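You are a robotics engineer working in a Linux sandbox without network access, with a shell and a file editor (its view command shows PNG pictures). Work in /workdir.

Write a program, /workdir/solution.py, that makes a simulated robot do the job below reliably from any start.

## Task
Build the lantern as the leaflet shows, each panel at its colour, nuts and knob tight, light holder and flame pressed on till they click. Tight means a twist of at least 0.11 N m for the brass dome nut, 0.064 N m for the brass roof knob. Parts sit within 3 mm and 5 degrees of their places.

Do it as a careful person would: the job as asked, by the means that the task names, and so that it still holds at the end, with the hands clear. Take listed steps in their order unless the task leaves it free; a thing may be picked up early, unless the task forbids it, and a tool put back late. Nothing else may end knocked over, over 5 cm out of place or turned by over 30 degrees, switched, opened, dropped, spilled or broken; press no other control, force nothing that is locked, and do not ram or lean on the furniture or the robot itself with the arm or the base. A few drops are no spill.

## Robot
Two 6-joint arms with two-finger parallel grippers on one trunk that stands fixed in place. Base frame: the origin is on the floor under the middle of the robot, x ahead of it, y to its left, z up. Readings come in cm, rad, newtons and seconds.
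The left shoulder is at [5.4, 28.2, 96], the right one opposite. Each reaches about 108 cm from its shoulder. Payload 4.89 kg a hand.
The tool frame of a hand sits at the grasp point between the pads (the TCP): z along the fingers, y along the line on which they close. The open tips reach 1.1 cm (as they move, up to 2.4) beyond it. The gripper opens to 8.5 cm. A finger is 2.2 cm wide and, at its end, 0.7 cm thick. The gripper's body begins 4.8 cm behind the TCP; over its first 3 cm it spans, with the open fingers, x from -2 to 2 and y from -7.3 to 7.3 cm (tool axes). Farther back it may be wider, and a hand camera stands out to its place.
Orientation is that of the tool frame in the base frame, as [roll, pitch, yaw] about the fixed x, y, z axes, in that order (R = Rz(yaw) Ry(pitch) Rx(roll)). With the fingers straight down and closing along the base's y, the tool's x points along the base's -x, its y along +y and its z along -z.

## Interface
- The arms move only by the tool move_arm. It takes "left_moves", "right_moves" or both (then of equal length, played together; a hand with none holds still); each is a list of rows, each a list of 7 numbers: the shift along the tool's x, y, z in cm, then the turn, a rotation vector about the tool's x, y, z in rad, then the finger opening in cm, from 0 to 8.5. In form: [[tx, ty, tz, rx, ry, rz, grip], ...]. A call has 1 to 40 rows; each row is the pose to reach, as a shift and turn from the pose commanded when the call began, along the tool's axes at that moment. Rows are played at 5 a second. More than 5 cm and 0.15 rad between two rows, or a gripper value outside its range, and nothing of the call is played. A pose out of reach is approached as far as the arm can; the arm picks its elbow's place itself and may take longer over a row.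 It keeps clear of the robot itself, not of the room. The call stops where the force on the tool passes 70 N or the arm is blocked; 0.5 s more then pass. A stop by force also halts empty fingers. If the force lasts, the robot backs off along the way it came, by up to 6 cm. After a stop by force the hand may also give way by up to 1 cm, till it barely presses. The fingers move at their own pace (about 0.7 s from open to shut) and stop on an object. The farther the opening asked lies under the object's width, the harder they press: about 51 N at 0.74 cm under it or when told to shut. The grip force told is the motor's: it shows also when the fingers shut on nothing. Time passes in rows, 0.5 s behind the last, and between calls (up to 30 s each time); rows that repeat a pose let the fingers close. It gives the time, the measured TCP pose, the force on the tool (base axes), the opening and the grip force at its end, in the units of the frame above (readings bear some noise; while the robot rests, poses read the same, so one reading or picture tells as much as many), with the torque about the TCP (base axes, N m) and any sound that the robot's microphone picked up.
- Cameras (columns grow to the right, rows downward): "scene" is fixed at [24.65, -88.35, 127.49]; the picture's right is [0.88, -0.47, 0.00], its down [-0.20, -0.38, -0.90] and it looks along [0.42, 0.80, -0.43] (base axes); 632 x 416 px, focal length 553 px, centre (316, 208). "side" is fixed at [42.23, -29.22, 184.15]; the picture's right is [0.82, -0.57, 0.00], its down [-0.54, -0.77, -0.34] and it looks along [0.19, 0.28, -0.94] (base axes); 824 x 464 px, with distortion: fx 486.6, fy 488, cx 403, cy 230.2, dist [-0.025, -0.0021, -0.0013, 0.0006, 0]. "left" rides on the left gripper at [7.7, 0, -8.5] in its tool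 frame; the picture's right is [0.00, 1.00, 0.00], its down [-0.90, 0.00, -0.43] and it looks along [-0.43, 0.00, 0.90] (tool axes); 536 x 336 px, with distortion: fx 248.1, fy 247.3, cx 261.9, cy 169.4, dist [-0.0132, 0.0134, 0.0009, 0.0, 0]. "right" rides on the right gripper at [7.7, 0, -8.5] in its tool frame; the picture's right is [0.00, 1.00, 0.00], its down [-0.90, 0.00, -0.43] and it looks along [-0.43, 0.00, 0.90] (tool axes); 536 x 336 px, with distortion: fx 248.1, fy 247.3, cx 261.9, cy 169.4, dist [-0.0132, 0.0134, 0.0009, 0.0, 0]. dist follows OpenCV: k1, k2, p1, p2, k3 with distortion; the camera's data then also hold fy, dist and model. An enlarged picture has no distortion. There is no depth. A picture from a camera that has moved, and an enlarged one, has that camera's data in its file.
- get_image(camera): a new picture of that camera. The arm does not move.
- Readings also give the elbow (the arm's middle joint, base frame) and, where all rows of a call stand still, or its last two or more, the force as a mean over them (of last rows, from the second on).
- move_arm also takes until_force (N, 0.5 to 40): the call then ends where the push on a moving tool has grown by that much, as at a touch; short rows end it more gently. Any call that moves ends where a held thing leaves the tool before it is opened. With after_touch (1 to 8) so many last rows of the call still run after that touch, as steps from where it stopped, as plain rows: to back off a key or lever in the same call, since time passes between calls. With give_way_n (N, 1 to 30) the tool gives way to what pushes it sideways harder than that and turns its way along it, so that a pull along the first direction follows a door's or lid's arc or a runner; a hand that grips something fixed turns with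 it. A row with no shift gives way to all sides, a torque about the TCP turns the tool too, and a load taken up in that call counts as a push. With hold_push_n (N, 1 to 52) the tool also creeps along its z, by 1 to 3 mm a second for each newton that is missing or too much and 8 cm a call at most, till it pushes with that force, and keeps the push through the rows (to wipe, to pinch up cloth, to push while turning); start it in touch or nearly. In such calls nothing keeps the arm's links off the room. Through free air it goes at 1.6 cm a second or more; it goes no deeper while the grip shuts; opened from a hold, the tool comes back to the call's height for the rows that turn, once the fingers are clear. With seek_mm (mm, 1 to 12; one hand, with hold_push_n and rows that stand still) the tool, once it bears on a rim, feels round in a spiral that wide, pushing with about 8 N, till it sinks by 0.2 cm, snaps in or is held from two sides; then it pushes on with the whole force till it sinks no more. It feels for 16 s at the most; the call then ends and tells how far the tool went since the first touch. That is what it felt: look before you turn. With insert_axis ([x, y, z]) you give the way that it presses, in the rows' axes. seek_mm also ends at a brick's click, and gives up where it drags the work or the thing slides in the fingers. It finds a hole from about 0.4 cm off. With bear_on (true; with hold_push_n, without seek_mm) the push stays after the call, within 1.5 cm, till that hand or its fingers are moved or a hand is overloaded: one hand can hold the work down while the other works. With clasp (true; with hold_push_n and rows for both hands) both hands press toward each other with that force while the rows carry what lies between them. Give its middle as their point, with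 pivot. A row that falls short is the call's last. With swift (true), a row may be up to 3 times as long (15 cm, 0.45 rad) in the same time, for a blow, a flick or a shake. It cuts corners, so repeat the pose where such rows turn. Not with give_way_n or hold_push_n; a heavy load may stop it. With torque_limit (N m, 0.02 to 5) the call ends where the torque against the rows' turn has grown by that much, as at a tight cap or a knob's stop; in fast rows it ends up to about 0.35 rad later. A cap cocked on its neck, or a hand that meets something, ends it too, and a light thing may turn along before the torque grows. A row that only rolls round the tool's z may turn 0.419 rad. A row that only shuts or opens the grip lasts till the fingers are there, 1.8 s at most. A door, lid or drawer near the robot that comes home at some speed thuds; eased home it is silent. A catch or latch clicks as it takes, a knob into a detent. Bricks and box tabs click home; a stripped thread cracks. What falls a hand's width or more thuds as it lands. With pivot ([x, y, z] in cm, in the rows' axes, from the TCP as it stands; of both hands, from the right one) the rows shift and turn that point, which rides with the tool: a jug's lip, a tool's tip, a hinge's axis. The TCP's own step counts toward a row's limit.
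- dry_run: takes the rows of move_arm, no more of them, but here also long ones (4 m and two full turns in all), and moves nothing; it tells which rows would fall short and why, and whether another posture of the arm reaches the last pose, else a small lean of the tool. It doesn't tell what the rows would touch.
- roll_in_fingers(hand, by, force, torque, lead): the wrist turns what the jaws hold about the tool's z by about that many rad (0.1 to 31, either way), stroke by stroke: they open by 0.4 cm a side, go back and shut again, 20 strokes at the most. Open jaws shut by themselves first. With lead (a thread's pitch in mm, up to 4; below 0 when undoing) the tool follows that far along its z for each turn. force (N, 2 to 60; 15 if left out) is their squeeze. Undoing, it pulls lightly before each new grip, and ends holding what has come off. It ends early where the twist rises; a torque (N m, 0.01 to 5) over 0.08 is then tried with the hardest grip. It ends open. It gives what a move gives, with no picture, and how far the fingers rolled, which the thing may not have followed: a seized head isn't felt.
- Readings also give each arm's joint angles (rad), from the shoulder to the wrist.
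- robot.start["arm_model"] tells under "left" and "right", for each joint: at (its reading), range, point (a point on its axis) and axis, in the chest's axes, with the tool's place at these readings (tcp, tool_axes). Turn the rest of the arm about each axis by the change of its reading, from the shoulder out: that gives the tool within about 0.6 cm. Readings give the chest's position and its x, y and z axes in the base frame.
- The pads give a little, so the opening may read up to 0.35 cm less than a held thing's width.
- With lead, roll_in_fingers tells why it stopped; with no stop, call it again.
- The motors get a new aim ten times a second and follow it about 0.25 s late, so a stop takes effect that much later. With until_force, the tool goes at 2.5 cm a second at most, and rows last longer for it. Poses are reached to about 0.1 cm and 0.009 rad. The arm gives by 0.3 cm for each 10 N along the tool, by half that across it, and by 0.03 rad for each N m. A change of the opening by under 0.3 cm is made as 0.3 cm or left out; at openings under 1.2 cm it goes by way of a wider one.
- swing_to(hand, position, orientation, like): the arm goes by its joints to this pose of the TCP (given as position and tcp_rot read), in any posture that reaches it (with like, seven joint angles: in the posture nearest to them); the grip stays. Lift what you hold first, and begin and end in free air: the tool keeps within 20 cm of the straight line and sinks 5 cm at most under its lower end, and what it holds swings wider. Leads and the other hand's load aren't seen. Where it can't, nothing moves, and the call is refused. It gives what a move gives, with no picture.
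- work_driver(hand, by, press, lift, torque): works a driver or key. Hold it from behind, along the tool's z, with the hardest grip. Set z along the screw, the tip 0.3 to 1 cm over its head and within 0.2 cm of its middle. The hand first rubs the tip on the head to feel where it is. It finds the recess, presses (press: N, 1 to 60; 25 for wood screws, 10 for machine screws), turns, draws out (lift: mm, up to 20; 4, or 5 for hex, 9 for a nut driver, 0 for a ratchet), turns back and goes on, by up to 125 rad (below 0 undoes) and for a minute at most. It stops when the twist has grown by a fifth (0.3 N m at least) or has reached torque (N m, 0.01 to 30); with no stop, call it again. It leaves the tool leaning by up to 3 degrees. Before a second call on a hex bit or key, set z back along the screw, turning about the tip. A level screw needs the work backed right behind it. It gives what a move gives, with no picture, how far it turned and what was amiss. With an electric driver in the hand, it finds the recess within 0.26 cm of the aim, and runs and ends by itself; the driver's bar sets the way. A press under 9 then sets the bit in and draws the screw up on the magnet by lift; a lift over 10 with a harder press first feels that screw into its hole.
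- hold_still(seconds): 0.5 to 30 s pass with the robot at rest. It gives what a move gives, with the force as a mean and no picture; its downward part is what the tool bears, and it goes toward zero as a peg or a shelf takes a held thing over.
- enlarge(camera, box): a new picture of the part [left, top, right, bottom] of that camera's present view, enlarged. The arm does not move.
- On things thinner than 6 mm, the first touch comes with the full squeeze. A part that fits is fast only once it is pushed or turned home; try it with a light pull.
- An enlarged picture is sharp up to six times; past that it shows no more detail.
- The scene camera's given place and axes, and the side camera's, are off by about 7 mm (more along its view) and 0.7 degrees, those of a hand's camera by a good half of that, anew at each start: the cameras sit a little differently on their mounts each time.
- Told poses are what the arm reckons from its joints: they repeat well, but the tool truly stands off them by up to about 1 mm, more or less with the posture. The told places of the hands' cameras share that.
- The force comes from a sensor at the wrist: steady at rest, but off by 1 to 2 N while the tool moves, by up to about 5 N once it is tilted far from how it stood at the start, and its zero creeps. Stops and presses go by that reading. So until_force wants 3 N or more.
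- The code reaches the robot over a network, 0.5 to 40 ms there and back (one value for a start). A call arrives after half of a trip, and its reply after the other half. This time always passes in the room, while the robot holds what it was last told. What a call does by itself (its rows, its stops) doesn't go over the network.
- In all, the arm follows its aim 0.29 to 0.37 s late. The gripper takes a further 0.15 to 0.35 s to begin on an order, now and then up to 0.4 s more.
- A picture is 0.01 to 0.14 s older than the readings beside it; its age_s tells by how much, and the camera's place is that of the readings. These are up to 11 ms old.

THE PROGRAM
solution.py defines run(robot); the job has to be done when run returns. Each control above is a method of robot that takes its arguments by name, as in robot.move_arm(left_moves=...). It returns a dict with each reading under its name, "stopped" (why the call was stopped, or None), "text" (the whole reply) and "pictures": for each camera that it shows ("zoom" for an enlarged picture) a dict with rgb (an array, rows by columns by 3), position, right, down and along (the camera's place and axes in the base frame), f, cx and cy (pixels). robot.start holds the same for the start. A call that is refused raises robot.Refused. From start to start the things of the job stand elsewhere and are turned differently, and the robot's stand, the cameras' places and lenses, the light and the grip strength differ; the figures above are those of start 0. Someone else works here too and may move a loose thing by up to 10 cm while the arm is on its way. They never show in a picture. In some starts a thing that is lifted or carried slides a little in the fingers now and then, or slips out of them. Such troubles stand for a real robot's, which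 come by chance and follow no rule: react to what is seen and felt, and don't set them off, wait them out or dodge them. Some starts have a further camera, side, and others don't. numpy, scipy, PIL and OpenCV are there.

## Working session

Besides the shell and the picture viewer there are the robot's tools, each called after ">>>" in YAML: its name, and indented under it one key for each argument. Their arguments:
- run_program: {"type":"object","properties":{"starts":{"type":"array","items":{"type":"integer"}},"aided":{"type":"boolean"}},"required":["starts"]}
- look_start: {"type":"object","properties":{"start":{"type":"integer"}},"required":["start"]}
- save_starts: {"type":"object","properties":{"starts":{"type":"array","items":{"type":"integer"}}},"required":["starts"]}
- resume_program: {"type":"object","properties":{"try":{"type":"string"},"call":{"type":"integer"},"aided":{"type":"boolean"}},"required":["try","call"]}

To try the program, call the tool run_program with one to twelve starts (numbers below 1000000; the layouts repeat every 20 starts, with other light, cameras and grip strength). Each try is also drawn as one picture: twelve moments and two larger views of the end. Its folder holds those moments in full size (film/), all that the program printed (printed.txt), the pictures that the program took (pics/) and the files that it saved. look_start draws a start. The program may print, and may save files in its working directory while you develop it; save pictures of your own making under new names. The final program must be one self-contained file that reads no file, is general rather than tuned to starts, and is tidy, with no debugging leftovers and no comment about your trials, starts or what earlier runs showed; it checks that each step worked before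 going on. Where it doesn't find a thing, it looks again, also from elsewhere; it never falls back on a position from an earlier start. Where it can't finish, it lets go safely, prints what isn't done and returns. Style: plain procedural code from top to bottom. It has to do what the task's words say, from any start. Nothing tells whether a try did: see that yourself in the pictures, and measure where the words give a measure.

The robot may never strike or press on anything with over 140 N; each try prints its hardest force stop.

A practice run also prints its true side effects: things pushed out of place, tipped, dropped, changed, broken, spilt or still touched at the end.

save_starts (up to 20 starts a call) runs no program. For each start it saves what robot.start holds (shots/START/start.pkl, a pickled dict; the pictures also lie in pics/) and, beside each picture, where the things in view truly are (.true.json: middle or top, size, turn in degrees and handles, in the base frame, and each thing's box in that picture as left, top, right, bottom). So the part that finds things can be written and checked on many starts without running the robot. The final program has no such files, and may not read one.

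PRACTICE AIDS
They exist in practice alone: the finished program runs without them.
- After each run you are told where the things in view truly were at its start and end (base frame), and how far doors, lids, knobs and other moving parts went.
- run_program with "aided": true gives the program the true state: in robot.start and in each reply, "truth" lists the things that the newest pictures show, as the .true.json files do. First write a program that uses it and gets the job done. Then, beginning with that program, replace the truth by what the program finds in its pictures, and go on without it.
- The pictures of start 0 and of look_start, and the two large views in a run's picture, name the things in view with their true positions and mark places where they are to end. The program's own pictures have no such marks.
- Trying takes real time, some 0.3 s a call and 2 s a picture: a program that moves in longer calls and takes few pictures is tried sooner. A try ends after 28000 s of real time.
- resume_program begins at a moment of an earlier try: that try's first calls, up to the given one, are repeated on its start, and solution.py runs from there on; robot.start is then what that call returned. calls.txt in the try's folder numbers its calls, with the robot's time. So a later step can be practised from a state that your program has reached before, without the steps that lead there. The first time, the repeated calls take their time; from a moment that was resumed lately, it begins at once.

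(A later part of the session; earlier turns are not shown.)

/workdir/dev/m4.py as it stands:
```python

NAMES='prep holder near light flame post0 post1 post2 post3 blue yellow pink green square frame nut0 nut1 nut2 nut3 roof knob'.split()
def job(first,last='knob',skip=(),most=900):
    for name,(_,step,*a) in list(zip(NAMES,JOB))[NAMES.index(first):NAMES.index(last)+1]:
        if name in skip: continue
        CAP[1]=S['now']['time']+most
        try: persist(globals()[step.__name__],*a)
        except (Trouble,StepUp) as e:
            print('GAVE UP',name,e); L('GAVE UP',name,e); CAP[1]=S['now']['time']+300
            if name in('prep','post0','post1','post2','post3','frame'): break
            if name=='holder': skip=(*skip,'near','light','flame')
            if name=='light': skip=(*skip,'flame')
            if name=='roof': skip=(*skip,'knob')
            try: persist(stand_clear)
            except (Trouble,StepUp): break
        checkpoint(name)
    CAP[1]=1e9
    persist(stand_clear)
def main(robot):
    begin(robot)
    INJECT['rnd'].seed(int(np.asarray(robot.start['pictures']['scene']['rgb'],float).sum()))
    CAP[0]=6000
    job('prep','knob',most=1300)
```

>>> run_program:
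  starts: [84,85,86,87,88,89,90,91,92,93,94,95]

```text
start 84: the program ran to its end; ended at 2467 s after 1081 calls; force stops 0; side effects: none; picture: runs/030_start84/film.png
truly, at the start (base frame, cm): lantern base middle [71.9, -16.5, 81.9], turned -93.0 degrees; grooved corner post middle [61.5, 13.6, 80.6], turned -89.0 degrees; yellow sun panel middle [73.5, 23.8, 80.5], turned -89.0 degrees; grooved corner post middle [61.6, 6.6, 80.6], turned 1.0 degrees; green leaf panel middle [59.9, 23.5, 80.5], turned -89.0 degrees; grooved corner post middle [70.5, 13.8, 80.6], turned 91.0 degrees; blue wave panel middle [80.3, 24.0, 80.5], turned -89.0 degrees; grooved corner post middle [70.6, 6.8, 80.6], turned -89.0 degrees; pink heart panel middle [66.7, 23.7, 80.5], turned -89.0 degrees; battery tea light middle [64.8, -40.8, 76.1], turned -86.0 degrees; lantern top frame middle [76.3, -35.9, 76.1], turned -86.0 degrees; lantern roof middle [77.3, -50.4, 77.0], turned -86.0 degrees; brass dome nut middle [59.0, -30.0, 75.5], turned 20.0 degrees; brass dome nut middle [58.2, -39.8, 75.5], turned 27.0 degrees; brass dome nut middle [57.9, -44.4, 75.5], turned -173.0 degrees; brass dome nut middle [61.4, -49.4, 75.5], turned -40.0 degrees
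truly, at the end (base frame, cm): lantern base middle [71.8, -16.5, 81.9], turned -94.0 degrees; grooved corner post middle [76.4, -21.8, 81.8], turned 86.0 degrees; yellow sun panel middle [66.7, -16.2, 81.7], turned -94.0 degrees; grooved corner post middle [66.4, -21.1, 81.8], turned -2.0 degrees; green leaf panel middle [71.4, -21.4, 81.7], turned 176.0 degrees; grooved corner post middle [77.1, -11.9, 81.8], turned 174.0 degrees; blue wave panel middle [76.7, -16.8, 81.7], turned -94.0 degrees; grooved corner post middle [67.2, -11.2, 81.8], turned -96.0 degrees; pink heart panel middle [72.2, -11.6, 81.7], turned 176.0 degrees; battery tea light middle [71.8, -16.5, 77.9], turned -75.0 degrees; lantern top frame middle [71.8, -16.5, 88.3], turned -4.0 degrees; lantern roof middle [71.8, -16.5, 90.5], turned -93.0 degrees; brass dome nut middle [76.4, -21.8, 89.7], turned 95.0 degrees; brass dome nut middle [66.4, -21.1, 89.7], turned 39.0 degrees; brass dome nut middle [77.1, -11.8, 89.7], turned -157.0 degrees; brass dome nut middle [67.2, -11.1, 89.7], turned -20.0 degrees
calls 1081 cpu 90 real 4423

start 85: the program ran to its end; ended at 3149 s after 1452 calls; force stops 0; side effects: none; picture: runs/030_start85/film.png
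truly, at the start (base frame, cm): lantern base middle [75.3, -20.9, 81.9], turned -86.0 degrees; grooved corner post middle [63.4, 7.5, 80.6], turned -89.0 degrees; yellow sun panel middle [75.4, 17.8, 80.5], turned -89.0 degrees; grooved corner post middle [63.5, 0.5, 80.6], turned 1.0 degrees; green leaf panel middle [61.8, 17.5, 80.5], turned -89.0 degrees; grooved corner post middle [72.4, 7.7, 80.6], turned 91.0 degrees; blue wave panel middle [82.2, 17.9, 80.5], turned -89.0 degrees; grooved corner post middle [72.5, 0.7, 80.6], turned -89.0 degrees; pink heart panel middle [68.6, 17.6, 80.5], turned -89.0 degrees; battery tea light middle [71.3, -44.9, 76.1], turned -91.0 degrees; lantern top frame middle [83.1, -41.1, 76.1], turned -91.0 degrees; lantern roof middle [87.5, -53.8, 77.0], turned 87.0 degrees; brass dome nut middle [63.6, -37.0, 75.5], turned -173.0 degrees; brass dome nut middle [64.6, -40.8, 75.5], turned -91.0 degrees; brass dome nut middle [66.5, -49.9, 75.5], turned 58.0 degrees; brass dome nut middle [61.8, -52.0, 75.5], turned 13.0 degrees
truly, at the end (base frame, cm): lantern base middle [75.4, -20.8, 81.9], turned -85.0 degrees; grooved corner post middle [80.8, -25.3, 81.8], turned 96.0 degrees; yellow sun panel middle [70.4, -21.1, 81.7], turned -85.0 degrees; grooved corner post middle [70.9, -26.2, 81.8], turned 7.0 degrees; green leaf panel middle [75.8, -25.7, 81.7], turned -175.0 degrees; grooved corner post middle [79.9, -15.3, 81.8], turned -174.0 degrees; blue wave panel middle [80.3, -20.4, 81.7], turned -85.0 degrees; grooved corner post middle [70.0, -16.2, 81.8], turned -85.0 degrees; pink heart panel middle [75.0, -15.8, 81.7], turned -175.0 degrees; battery tea light middle [75.4, -20.8, 77.9], turned -69.0 degrees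; lantern top frame middle [75.4, -20.8, 88.3], turned 5.0 degrees; lantern roof middle [75.4, -20.8, 90.5], turned 97.0 degrees; brass dome nut middle [80.9, -25.3, 89.7], turned 175.0 degrees; brass dome nut middle [70.9, -26.2, 89.7], turned -40.0 degrees; brass dome nut middle [70.0, -16.2, 89.7], turned 74.0 degrees; brass dome nut middle [79.9, -15.3, 89.7], turned -40.0 degrees
calls 1452 cpu 98 real 5468

start 86: the program ran to its end; ended at 2723 s after 1198 calls; force stops 0; side effects: none; picture: runs/030_start86/film.png
truly, at the start (base frame, cm): lantern base middle [81.0, -12.6, 81.9], turned -90.0 degrees; grooved corner post middle [68.8, 18.6, 80.6], turned -90.0 degrees; yellow sun panel middle [81.1, 28.6, 80.5], turned -90.0 degrees; grooved corner post middle [68.8, 11.6, 80.6], turned 0.0 degrees; green leaf panel middle [67.5, 28.6, 80.5], turned -90.0 degrees; grooved corner post middle [77.8, 18.6, 80.6], turned 90.0 degrees; blue wave panel middle [87.9, 28.5, 80.5], turned -90.0 degrees; grooved corner post middle [77.8, 11.6, 80.6], turned -90.0 degrees; pink heart panel middle [74.3, 28.6, 80.5], turned -90.0 degrees; battery tea light middle [74.8, -37.5, 76.1], turned -90.0 degrees; lantern top frame middle [89.5, -30.2, 76.0], turned 86.0 degrees; lantern roof middle [88.8, -45.1, 77.0], turned -13.0 degrees; brass dome nut middle [68.1, -28.5, 75.5], turned -90.0 degrees; brass dome nut middle [65.9, -32.8, 75.5], turned -134.0 degrees; brass dome nut middle [68.1, -38.5, 75.5], turned -90.0 degrees; brass dome nut middle [68.1, -43.5, 75.5], turned -90.0 degrees
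truly, at the end (base frame, cm): lantern base middle [79.4, -12.5, 81.9], turned -90.0 degrees; grooved corner post middle [84.5, -17.4, 81.8], turned 90.0 degrees; yellow sun panel middle [74.5, -12.6, 81.7], turned -90.0 degrees; grooved corner post middle [74.5, -17.5, 81.8], turned 0.0 degrees; green leaf panel middle [79.5, -17.4, 81.7], turned -180.0 degrees; grooved corner post middle [84.4, -7.5, 81.8], turned -179.0 degrees; blue wave panel middle [84.4, -12.5, 81.7], turned 90.0 degrees; grooved corner post middle [74.5, -7.5, 81.8], turned -89.0 degrees; pink heart panel middle [79.5, -7.5, 81.7], turned 0.0 degrees; battery tea light middle [79.4, -12.5, 77.9], turned -45.0 degrees; lantern top frame middle [79.4, -12.5, 88.3], turned -180.0 degrees; lantern roof middle [79.4, -12.5, 90.5], turned 1.0 degrees; brass dome nut middle [74.4, -7.5, 89.7], turned -101.0 degrees; brass dome nut middle [74.4, -17.5, 89.7], turned -144.0 degrees; brass dome nut middle [84.4, -7.5, 89.7], turned -66.0 degrees; brass dome nut middle [84.4, -17.5, 89.7], turned -56.0 degrees
calls 1198 cpu 101 real 4520

start 87: the program ran to its end; ended at 2551 s after 1064 calls; force stops 0; side effects: none; picture: runs/030_start87/film.png
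truly, at the start (base frame, cm): lantern base middle [79.8, -15.6, 81.9], turned -86.0 degrees; grooved corner post middle [71.4, 14.8, 80.6], turned -92.0 degrees; yellow sun panel middle [83.9, 24.5, 80.5], turned -92.0 degrees; grooved corner post middle [71.2, 7.8, 80.6], turned -2.0 degrees; green leaf panel middle [70.3, 24.8, 80.5], turned -92.0 degrees; grooved corner post middle [80.4, 14.5, 80.6], turned 88.0 degrees; blue wave panel middle [90.7, 24.3, 80.5], turned -92.0 degrees; grooved corner post middle [80.2, 7.5, 80.6], turned -92.0 degrees; pink heart panel middle [77.1, 24.6, 80.5], turned -92.0 degrees; battery tea light middle [74.0, -44.1, 76.1], turned 117.0 degrees; lantern top frame middle [87.2, -36.8, 76.1], turned -96.0 degrees; lantern roof middle [85.7, -51.2, 77.0], turned -96.0 degrees; brass dome nut middle [71.1, -30.0, 75.5], turned -149.0 degrees; brass dome nut middle [68.8, -34.9, 75.5], turned -96.0 degrees; brass dome nut middle [68.3, -39.8, 75.5], turned -96.0 degrees; brass dome nut middle [65.9, -46.1, 75.5], turned 141.0 degrees
truly, at the end (base frame, cm): lantern base middle [79.9, -15.5, 81.9], turned -88.0 degrees; grooved corner post middle [85.1, -20.3, 81.8], turned 92.0 degrees; yellow sun panel middle [75.0, -15.8, 81.7], turned -87.0 degrees; grooved corner post middle [75.1, -20.7, 81.8], turned 1.0 degrees; green leaf panel middle [80.2, -20.6, 81.7], turned -178.0 degrees; grooved corner post middle [84.7, -10.4, 81.8], turned -177.0 degrees; blue wave panel middle [84.9, -15.3, 81.7], turned 93.0 degrees; grooved corner post middle [74.7, -10.8, 81.8], turned -89.0 degrees; pink heart panel middle [79.7, -10.6, 81.7], turned 2.0 degrees; battery tea light middle [79.8, -15.5, 77.9], turned 131.0 degrees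; lantern top frame middle [79.9, -15.6, 88.3], turned 2.0 degrees; lantern roof middle [79.9, -15.6, 90.5], turned -86.0 degrees; brass dome nut middle [74.7, -10.7, 89.7], turned 166.0 degrees; brass dome nut middle [75.1, -20.7, 89.7], turned -109.0 degrees; brass dome nut middle [84.7, -10.3, 89.7], turned -80.0 degrees; brass dome nut middle [85.1, -20.3, 89.7], turned 157.0 degrees
calls 1064 cpu 93 real 4398

start 88: the program ran to its end; ended at 2834 s after 1216 calls; force stops 0; side effects: none; picture: runs/030_start88/film.png
truly, at the start (base frame, cm): lantern base middle [82.6, -5.0, 81.9], turned -90.0 degrees; grooved corner post middle [67.8, 25.2, 80.6], turned -90.0 degrees; yellow sun panel middle [80.1, 35.1, 80.5], turned -90.0 degrees; grooved corner post middle [67.8, 18.2, 80.6], turned 0.0 degrees; green leaf panel middle [66.5, 35.2, 80.5], turned -90.0 degrees; grooved corner post middle [76.8, 25.1, 80.6], turned 90.0 degrees; blue wave panel middle [86.9, 35.1, 80.5], turned -90.0 degrees; grooved corner post middle [76.8, 18.1, 80.6], turned -90.0 degrees; pink heart panel middle [73.3, 35.2, 80.5], turned -90.0 degrees; battery tea light middle [75.6, -29.2, 76.1], turned -3.0 degrees; lantern top frame middle [86.5, -27.3, 76.1], turned -95.0 degrees; lantern roof middle [85.2, -41.8, 77.0], turned -95.0 degrees; brass dome nut middle [67.7, -18.7, 75.5], turned 70.0 degrees; brass dome nut middle [67.0, -25.7, 75.5], turned 26.0 degrees; brass dome nut middle [69.5, -29.9, 75.5], turned -142.0 degrees; brass dome nut middle [68.4, -37.8, 75.5], turned -160.0 degrees
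truly, at the end (base frame, cm): lantern base middle [75.8, -4.9, 81.9], turned -92.0 degrees; grooved corner post middle [80.6, -10.0, 81.8], turned 87.0 degrees; yellow sun panel middle [70.9, -4.7, 81.7], turned 88.0 degrees; grooved corner post middle [71.0, 0.3, 81.8], turned -91.0 degrees; green leaf panel middle [75.6, -9.8, 81.7], turned -2.0 degrees; grooved corner post middle [80.9, -0.1, 81.8], turned -180.0 degrees; blue wave panel middle [80.8, -5.1, 81.7], turned -92.0 degrees; grooved corner post middle [70.6, -9.7, 81.8], turned -2.0 degrees; pink heart panel middle [76.0, 0.1, 81.7], turned 177.0 degrees; battery tea light middle [75.8, -4.8, 77.9], turned -2.0 degrees; lantern top frame middle [75.8, -4.9, 88.3], turned -2.0 degrees; lantern roof middle [75.8, -4.9, 90.5], turned -91.0 degrees; brass dome nut middle [71.0, 0.3, 89.7], turned -151.0 degrees; brass dome nut middle [70.6, -9.7, 89.7], turned 45.0 degrees; brass dome nut middle [80.9, 0.0, 89.7], turned -124.0 degrees; brass dome nut middle [80.6, -10.0, 89.7], turned -145.0 degrees
calls 1216 cpu 111 real 4930

start 89: the program ran to its end; ended at 2730 s after 1170 calls; force stops 0; side effects: none; picture: runs/030_start89/film.png
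truly, at the start (base frame, cm): lantern base middle [75.9, -3.2, 81.9], turned -79.0 degrees; grooved corner post middle [66.7, 27.6, 80.6], turned -89.0 degrees; yellow sun panel middle [78.7, 37.8, 80.5], turned -89.0 degrees; grooved corner post middle [66.8, 20.6, 80.6], turned 1.0 degrees; green leaf panel middle [65.1, 37.6, 80.5], turned -89.0 degrees; grooved corner post middle [75.7, 27.8, 80.6], turned 91.0 degrees; blue wave panel middle [85.5, 38.0, 80.5], turned -89.0 degrees; grooved corner post middle [75.8, 20.8, 80.6], turned -89.0 degrees; pink heart panel middle [71.9, 37.7, 80.5], turned -89.0 degrees; battery tea light middle [67.9, -26.0, 76.1], turned -37.0 degrees; lantern top frame middle [81.6, -23.5, 76.1], turned -90.0 degrees; lantern roof middle [79.3, -36.7, 77.0], turned -93.0 degrees; brass dome nut middle [63.1, -18.5, 75.5], turned -90.0 degrees; brass dome nut middle [63.1, -23.5, 75.5], turned -90.0 degrees; brass dome nut middle [63.1, -28.5, 75.5], turned -90.0 degrees; brass dome nut middle [60.6, -33.2, 75.5], turned -111.0 degrees
truly, at the end (base frame, cm): lantern base middle [74.8, -3.2, 81.9], turned -80.0 degrees; grooved corner post middle [80.6, -7.2, 81.8], turned 100.0 degrees; yellow sun panel middle [69.9, -4.1, 81.7], turned 100.0 degrees; grooved corner post middle [70.8, -9.0, 81.8], turned 8.0 degrees; green leaf panel middle [75.8, -8.2, 81.7], turned -170.0 degrees; grooved corner post middle [78.9, 2.6, 81.8], turned -170.0 degrees; blue wave panel middle [79.7, -2.4, 81.7], turned 100.0 degrees; grooved corner post middle [69.0, 0.9, 81.8], turned -80.0 degrees; pink heart panel middle [74.0, 1.8, 81.7], turned -170.0 degrees; battery tea light middle [74.8, -3.1, 77.9], turned -26.0 degrees; lantern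 top frame middle [74.8, -3.2, 88.3], turned 10.0 degrees; lantern roof middle [74.8, -3.2, 90.5], turned -78.0 degrees; brass dome nut middle [69.0, 0.9, 89.7], turned -61.0 degrees; brass dome nut middle [80.6, -7.2, 89.7], turned -100.0 degrees; brass dome nut middle [78.8, 2.6, 89.7], turned 139.0 degrees; brass dome nut middle [70.8, -9.0, 89.7], turned -90.0 degrees
calls 1170 cpu 101 real 4670

start 90: the program ran to its end; ended at 2575 s after 1104 calls; force stops 0; side effects: none; picture: runs/030_start90/film.png
truly, at the start (base frame, cm): lantern base middle [69.9, -3.2, 81.9], turned -91.0 degrees; grooved corner post middle [60.5, 28.7, 80.6], turned -88.0 degrees; yellow sun panel middle [72.5, 39.0, 80.5], turned -88.0 degrees; grooved corner post middle [60.7, 21.7, 80.6], turned 2.0 degrees; green leaf panel middle [58.9, 38.6, 80.5], turned -88.0 degrees; grooved corner post middle [69.5, 28.9, 80.6], turned 92.0 degrees; blue wave panel middle [79.3, 39.2, 80.5], turned -88.0 degrees; grooved corner post middle [69.7, 21.9, 80.6], turned -88.0 degrees; pink heart panel middle [65.7, 38.8, 80.5], turned -88.0 degrees; battery tea light middle [62.8, -27.0, 76.1], turned -91.0 degrees; lantern top frame middle [76.2, -21.4, 76.1], turned 102.0 degrees; lantern roof middle [74.3, -37.7, 77.0], turned -91.0 degrees; brass dome nut middle [56.3, -17.8, 75.5], turned -91.0 degrees; brass dome nut middle [56.2, -22.8, 75.5], turned -91.0 degrees; brass dome nut middle [56.0, -27.8, 75.5], turned -91.0 degrees; brass dome nut middle [55.9, -32.8, 75.5], turned -91.0 degrees
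truly, at the end (base frame, cm): lantern base middle [70.0, -3.3, 81.9], turned -92.0 degrees; grooved corner post middle [74.9, -8.4, 81.8], turned 87.0 degrees; yellow sun panel middle [64.9, -3.1, 81.7], turned 89.0 degrees; grooved corner post middle [64.8, -8.1, 81.8], turned -2.0 degrees; green leaf panel middle [69.8, -8.2, 81.7], turned 179.0 degrees; grooved corner post middle [75.1, 1.6, 81.8], turned 178.0 degrees; blue wave panel middle [75.0, -3.4, 81.7], turned 89.0 degrees; grooved corner post middle [65.1, 1.9, 81.8], turned -92.0 degrees; pink heart panel middle [70.1, 1.8, 81.7], turned 178.0 degrees; battery tea light middle [69.9, -3.3, 77.9], turned -93.0 degrees; lantern top frame middle [70.1, -3.4, 88.3], turned 178.0 degrees; lantern roof middle [70.1, -3.3, 90.5], turned -90.0 degrees; brass dome nut middle [65.1, 1.8, 89.7], turned -65.0 degrees; brass dome nut middle [64.9, -8.2, 89.7], turned -102.0 degrees; brass dome nut middle [75.1, 1.5, 89.7], turned -74.0 degrees; brass dome nut middle [74.8, -8.5, 89.7], turned 133.0 degrees
calls 1104 cpu 97 real 4554

start 91: the program ran to its end; ended at 3079 s after 1441 calls; force stops 0; side effects: none; picture: runs/030_start91/film.png
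truly, at the start (base frame, cm): lantern base middle [72.0, -8.7, 81.9], turned -89.0 degrees; grooved corner post middle [58.9, 23.4, 80.6], turned -90.0 degrees; yellow sun panel middle [71.1, 33.4, 80.5], turned -90.0 degrees; grooved corner post middle [58.9, 16.4, 80.6], turned 0.0 degrees; green leaf panel middle [57.5, 33.4, 80.5], turned -90.0 degrees; grooved corner post middle [67.9, 23.4, 80.6], turned 90.0 degrees; blue wave panel middle [77.9, 33.4, 80.5], turned -90.0 degrees; grooved corner post middle [67.9, 16.4, 80.6], turned -90.0 degrees; pink heart panel middle [64.3, 33.4, 80.5], turned -90.0 degrees; battery tea light middle [64.0, -30.8, 76.1], turned -91.0 degrees; lantern top frame middle [75.8, -26.9, 76.1], turned -91.0 degrees; lantern roof middle [74.7, -41.9, 77.0], turned -157.0 degrees; brass dome nut middle [58.6, -19.7, 75.5], turned 59.0 degrees; brass dome nut middle [57.3, -26.7, 75.5], turned -91.0 degrees; brass dome nut middle [57.3, -31.7, 75.5], turned -91.0 degrees; brass dome nut middle [57.2, -36.7, 75.5], turned -91.0 degrees
truly, at the end (base frame, cm): lantern base middle [71.6, -8.9, 81.9], turned -91.0 degrees; grooved corner post middle [76.5, -14.1, 81.8], turned 90.0 degrees; yellow sun panel middle [66.6, -8.8, 81.7], turned 89.0 degrees; grooved corner post middle [66.5, -13.8, 81.8], turned -1.0 degrees; green leaf panel middle [71.5, -13.9, 81.7], turned 179.0 degrees; grooved corner post middle [76.7, -4.1, 81.8], turned 180.0 degrees; blue wave panel middle [76.6, -9.1, 81.7], turned -91.0 degrees; grooved corner post middle [66.8, -3.8, 81.8], turned -94.0 degrees; pink heart panel middle [71.7, -4.0, 81.7], turned 179.0 degrees; battery tea light middle [71.6, -8.9, 77.9], turned -92.0 degrees; lantern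 top frame middle [71.6, -9.0, 88.3], turned -1.0 degrees; lantern roof middle [71.6, -9.0, 90.5], turned 180.0 degrees; brass dome nut middle [66.8, -3.8, 89.7], turned -14.0 degrees; brass dome nut middle [76.5, -14.0, 89.7], turned 127.0 degrees; brass dome nut middle [66.5, -13.8, 89.7], turned 140.0 degrees; brass dome nut middle [76.8, -4.0, 89.7], turned -69.0 degrees
calls 1441 cpu 113 real 5048

start 92: the program ran to its end; ended at 2511 s after 1077 calls; force stops 0; side effects: none; picture: runs/030_start92/film.png
truly, at the start (base frame, cm): lantern base middle [76.8, -16.4, 81.9], turned -94.0 degrees; grooved corner post middle [64.9, 14.8, 80.6], turned -98.0 degrees; yellow sun panel middle [78.3, 23.1, 80.5], turned -98.0 degrees; grooved corner post middle [63.9, 7.9, 80.6], turned -8.0 degrees; green leaf panel middle [64.8, 24.9, 80.5], turned -98.0 degrees; grooved corner post middle [73.8, 13.6, 80.6], turned 82.0 degrees; blue wave panel middle [85.1, 22.2, 80.5], turned -98.0 degrees; grooved corner post middle [72.8, 6.7, 80.6], turned -98.0 degrees; pink heart panel middle [71.6, 24.0, 80.5], turned -98.0 degrees; battery tea light middle [67.2, -40.0, 76.1], turned -174.0 degrees; lantern top frame middle [80.4, -36.4, 76.1], turned -93.0 degrees; lantern roof middle [79.5, -50.9, 77.0], turned -93.0 degrees; brass dome nut middle [62.2, -30.3, 75.5], turned -93.0 degrees; brass dome nut middle [61.9, -35.3, 75.5], turned -93.0 degrees; brass dome nut middle [60.4, -44.8, 75.5], turned -165.0 degrees; brass dome nut middle [65.0, -48.0, 75.5], turned 123.0 degrees
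truly, at the end (base frame, cm): lantern base middle [76.7, -16.4, 81.9], turned -94.0 degrees; grooved corner post middle [81.3, -21.8, 81.8], turned 84.0 degrees; yellow sun panel middle [71.8, -16.0, 81.7], turned -94.0 degrees; grooved corner post middle [71.4, -21.0, 81.8], turned -6.0 degrees; green leaf panel middle [76.4, -21.4, 81.7], turned 176.0 degrees; grooved corner post middle [82.1, -11.9, 81.8], turned 176.0 degrees; blue wave panel middle [81.8, -16.9, 81.7], turned 85.0 degrees; grooved corner post middle [72.2, -11.0, 81.8], turned -95.0 degrees; pink heart panel middle [77.2, -11.5, 81.7], turned 175.0 degrees; battery tea light middle [76.7, -16.4, 77.9], turned -169.0 degrees; lantern top frame middle [76.8, -16.5, 88.3], turned -4.0 degrees; lantern roof middle [76.8, -16.5, 90.5], turned 177.0 degrees; brass dome nut middle [81.3, -21.8, 89.7], turned -90.0 degrees; brass dome nut middle [82.1, -11.8, 89.7], turned -74.0 degrees; brass dome nut middle [71.4, -21.0, 89.7], turned -142.0 degrees; brass dome nut middle [72.1, -11.1, 89.7], turned 138.0 degrees
calls 1077 cpu 93 real 4490

start 93: the program ran to its end; ended at 2865 s after 1297 calls; force stops 0; side effects: none; picture: runs/030_start93/film.png
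truly, at the start (base frame, cm): lantern base middle [71.8, -7.5, 81.9], turned -97.0 degrees; grooved corner post middle [60.4, 26.1, 80.6], turned -96.0 degrees; yellow sun panel middle [73.6, 34.8, 80.5], turned -96.0 degrees; grooved corner post middle [59.7, 19.2, 80.6], turned -6.0 degrees; green leaf panel middle [60.0, 36.2, 80.5], turned -96.0 degrees; grooved corner post middle [69.3, 25.2, 80.6], turned 84.0 degrees; blue wave panel middle [80.3, 34.1, 80.5], turned -96.0 degrees; grooved corner post middle [68.6, 18.3, 80.6], turned -96.0 degrees; pink heart panel middle [66.8, 35.5, 80.5], turned -96.0 degrees; battery tea light middle [64.8, -32.5, 76.1], turned -90.0 degrees; lantern top frame middle [76.6, -28.5, 76.1], turned -90.0 degrees; lantern roof middle [76.6, -43.0, 77.0], turned -90.0 degrees; brass dome nut middle [53.2, -18.4, 74.9], turned -4.0 degrees; brass dome nut middle [58.1, -28.5, 75.5], turned -90.0 degrees; brass dome nut middle [58.1, -33.5, 75.5], turned -90.0 degrees; brass dome nut middle [58.1, -38.5, 75.5], turned -90.0 degrees
truly, at the end (base frame, cm): lantern base middle [71.6, -7.8, 81.9], turned -97.0 degrees; grooved corner post middle [67.2, -2.3, 81.8], turned -97.0 degrees; yellow sun panel middle [66.5, -7.4, 81.7], turned 84.0 degrees; grooved corner post middle [66.0, -12.3, 81.8], turned -7.0 degrees; green leaf panel middle [71.0, -12.9, 81.7], turned 173.0 degrees; grooved corner post middle [77.2, -3.5, 81.8], turned 173.0 degrees; blue wave panel middle [76.5, -8.4, 81.7], turned 83.0 degrees; grooved corner post middle [76.0, -13.4, 81.8], turned 85.0 degrees; pink heart panel middle [72.3, -2.9, 81.7], turned 173.0 degrees; battery tea light middle [71.6, -7.9, 77.9], turned -96.0 degrees; lantern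 top frame middle [71.6, -7.9, 88.3], turned -7.0 degrees; lantern roof middle [71.6, -7.9, 90.5], turned -97.0 degrees; brass dome nut middle [67.2, -2.3, 89.7], turned 45.0 degrees; brass dome nut middle [66.0, -12.2, 89.7], turned 141.0 degrees; brass dome nut middle [77.1, -3.4, 89.7], turned -70.0 degrees; brass dome nut middle [76.0, -13.4, 89.7], turned -77.0 degrees
calls 1297 cpu 99 real 4976

start 94: the program ran to its end; ended at 2651 s after 1082 calls; force stops 0; side effects: none; picture: runs/030_start94/film.png
truly, at the start (base frame, cm): lantern base middle [80.9, -21.7, 81.9], turned -97.0 degrees; grooved corner post middle [69.9, 12.1, 80.6], turned -97.0 degrees; yellow sun panel middle [83.3, 20.4, 80.5], turned -97.0 degrees; grooved corner post middle [69.0, 5.1, 80.6], turned -7.0 degrees; green leaf panel middle [69.8, 22.2, 80.5], turned -97.0 degrees; grooved corner post middle [78.8, 10.9, 80.6], turned 83.0 degrees; blue wave panel middle [90.1, 19.5, 80.5], turned -97.0 degrees; grooved corner post middle [77.9, 4.0, 80.6], turned -97.0 degrees; pink heart panel middle [76.6, 21.3, 80.5], turned -97.0 degrees; battery tea light middle [74.3, -45.8, 76.1], turned -86.0 degrees; lantern top frame middle [85.8, -41.0, 76.1], turned -86.0 degrees; lantern roof middle [90.3, -56.0, 77.0], turned -93.0 degrees; brass dome nut middle [66.8, -36.5, 75.5], turned 87.0 degrees; brass dome nut middle [67.3, -42.2, 75.5], turned -86.0 degrees; brass dome nut middle [67.7, -47.2, 75.5], turned -86.0 degrees; brass dome nut middle [68.0, -52.2, 75.5], turned -86.0 degrees
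truly, at the end (base frame, cm): lantern base middle [80.8, -21.5, 81.9], turned -97.0 degrees; grooved corner post middle [76.4, -16.0, 81.8], turned -97.0 degrees; yellow sun panel middle [75.8, -20.9, 81.7], turned -97.0 degrees; grooved corner post middle [75.2, -25.8, 81.8], turned -6.0 degrees; green leaf panel middle [80.2, -26.4, 81.7], turned 173.0 degrees; grooved corner post middle [86.4, -17.2, 81.8], turned 174.0 degrees; blue wave panel middle [85.8, -22.1, 81.7], turned 83.0 degrees; grooved corner post middle [85.1, -27.0, 81.8], turned 84.0 degrees; pink heart panel middle [81.4, -16.6, 81.7], turned 173.0 degrees; battery tea light middle [80.8, -21.5, 77.9], turned -82.0 degrees; lantern top frame middle [80.7, -21.5, 88.3], turned -97.0 degrees; lantern roof middle [80.7, -21.5, 90.5], turned -96.0 degrees; brass dome nut middle [85.2, -27.1, 89.7], turned 165.0 degrees; brass dome nut middle [76.5, -15.9, 89.7], turned -99.0 degrees; brass dome nut middle [86.4, -17.2, 89.7], turned -70.0 degrees; brass dome nut middle [75.2, -25.9, 89.7], turned -71.0 degrees
calls 1082 cpu 99 real 4573

start 95: the program ran to its end; ended at 2928 s after 1371 calls; force stops 0; side effects: none; picture: runs/030_start95/film.png
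truly, at the start (base frame, cm): lantern base middle [75.0, -6.4, 81.9], turned -86.0 degrees; grooved corner post middle [64.3, 24.8, 80.6], turned -91.0 degrees; yellow sun panel middle [76.6, 34.7, 80.5], turned -91.0 degrees; grooved corner post middle [64.2, 17.8, 80.6], turned -1.0 degrees; green leaf panel middle [63.0, 34.8, 80.5], turned -91.0 degrees; grooved corner post middle [73.3, 24.7, 80.6], turned 89.0 degrees; blue wave panel middle [83.4, 34.6, 80.5], turned -91.0 degrees; grooved corner post middle [73.2, 17.7, 80.6], turned -91.0 degrees; pink heart panel middle [69.8, 34.8, 80.5], turned -91.0 degrees; battery tea light middle [69.6, -30.9, 76.1], turned -121.0 degrees; lantern top frame middle [82.5, -26.3, 76.1], turned -94.0 degrees; lantern roof middle [81.6, -40.8, 77.0], turned -94.0 degrees; brass dome nut middle [66.4, -20.3, 75.5], turned -36.0 degrees; brass dome nut middle [64.1, -25.2, 75.5], turned -94.0 degrees; brass dome nut middle [62.4, -28.9, 75.5], turned 13.0 degrees; brass dome nut middle [61.3, -36.3, 75.5], turned -39.0 degrees
truly, at the end (base frame, cm): lantern base middle [73.9, -7.6, 81.9], turned -78.0 degrees; grooved corner post middle [79.8, -11.5, 81.8], turned 101.0 degrees; yellow sun panel middle [69.0, -8.7, 81.7], turned -78.0 degrees; grooved corner post middle [70.0, -13.5, 81.8], turned 12.0 degrees; green leaf panel middle [74.8, -12.5, 81.7], turned 12.0 degrees; grooved corner post middle [77.7, -1.7, 81.8], turned -168.0 degrees; blue wave panel middle [78.8, -6.5, 81.7], turned -78.0 degrees; grooved corner post middle [68.0, -3.8, 81.8], turned -78.0 degrees; pink heart panel middle [72.8, -2.7, 81.7], turned -168.0 degrees; battery tea light middle [73.9, -7.7, 77.9], turned -110.0 degrees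; lantern top frame middle [73.9, -7.6, 88.3], turned 12.0 degrees; lantern roof middle [73.9, -7.6, 90.5], turned -77.0 degrees; brass dome nut middle [68.0, -3.7, 89.7], turned -54.0 degrees; brass dome nut middle [79.8, -11.5, 89.7], turned -109.0 degrees; brass dome nut middle [70.0, -13.5, 89.7], turned 28.0 degrees; brass dome nut middle [77.8, -1.7, 89.7], turned -22.0 degrees
calls 1371 cpu 123 real 5047
```

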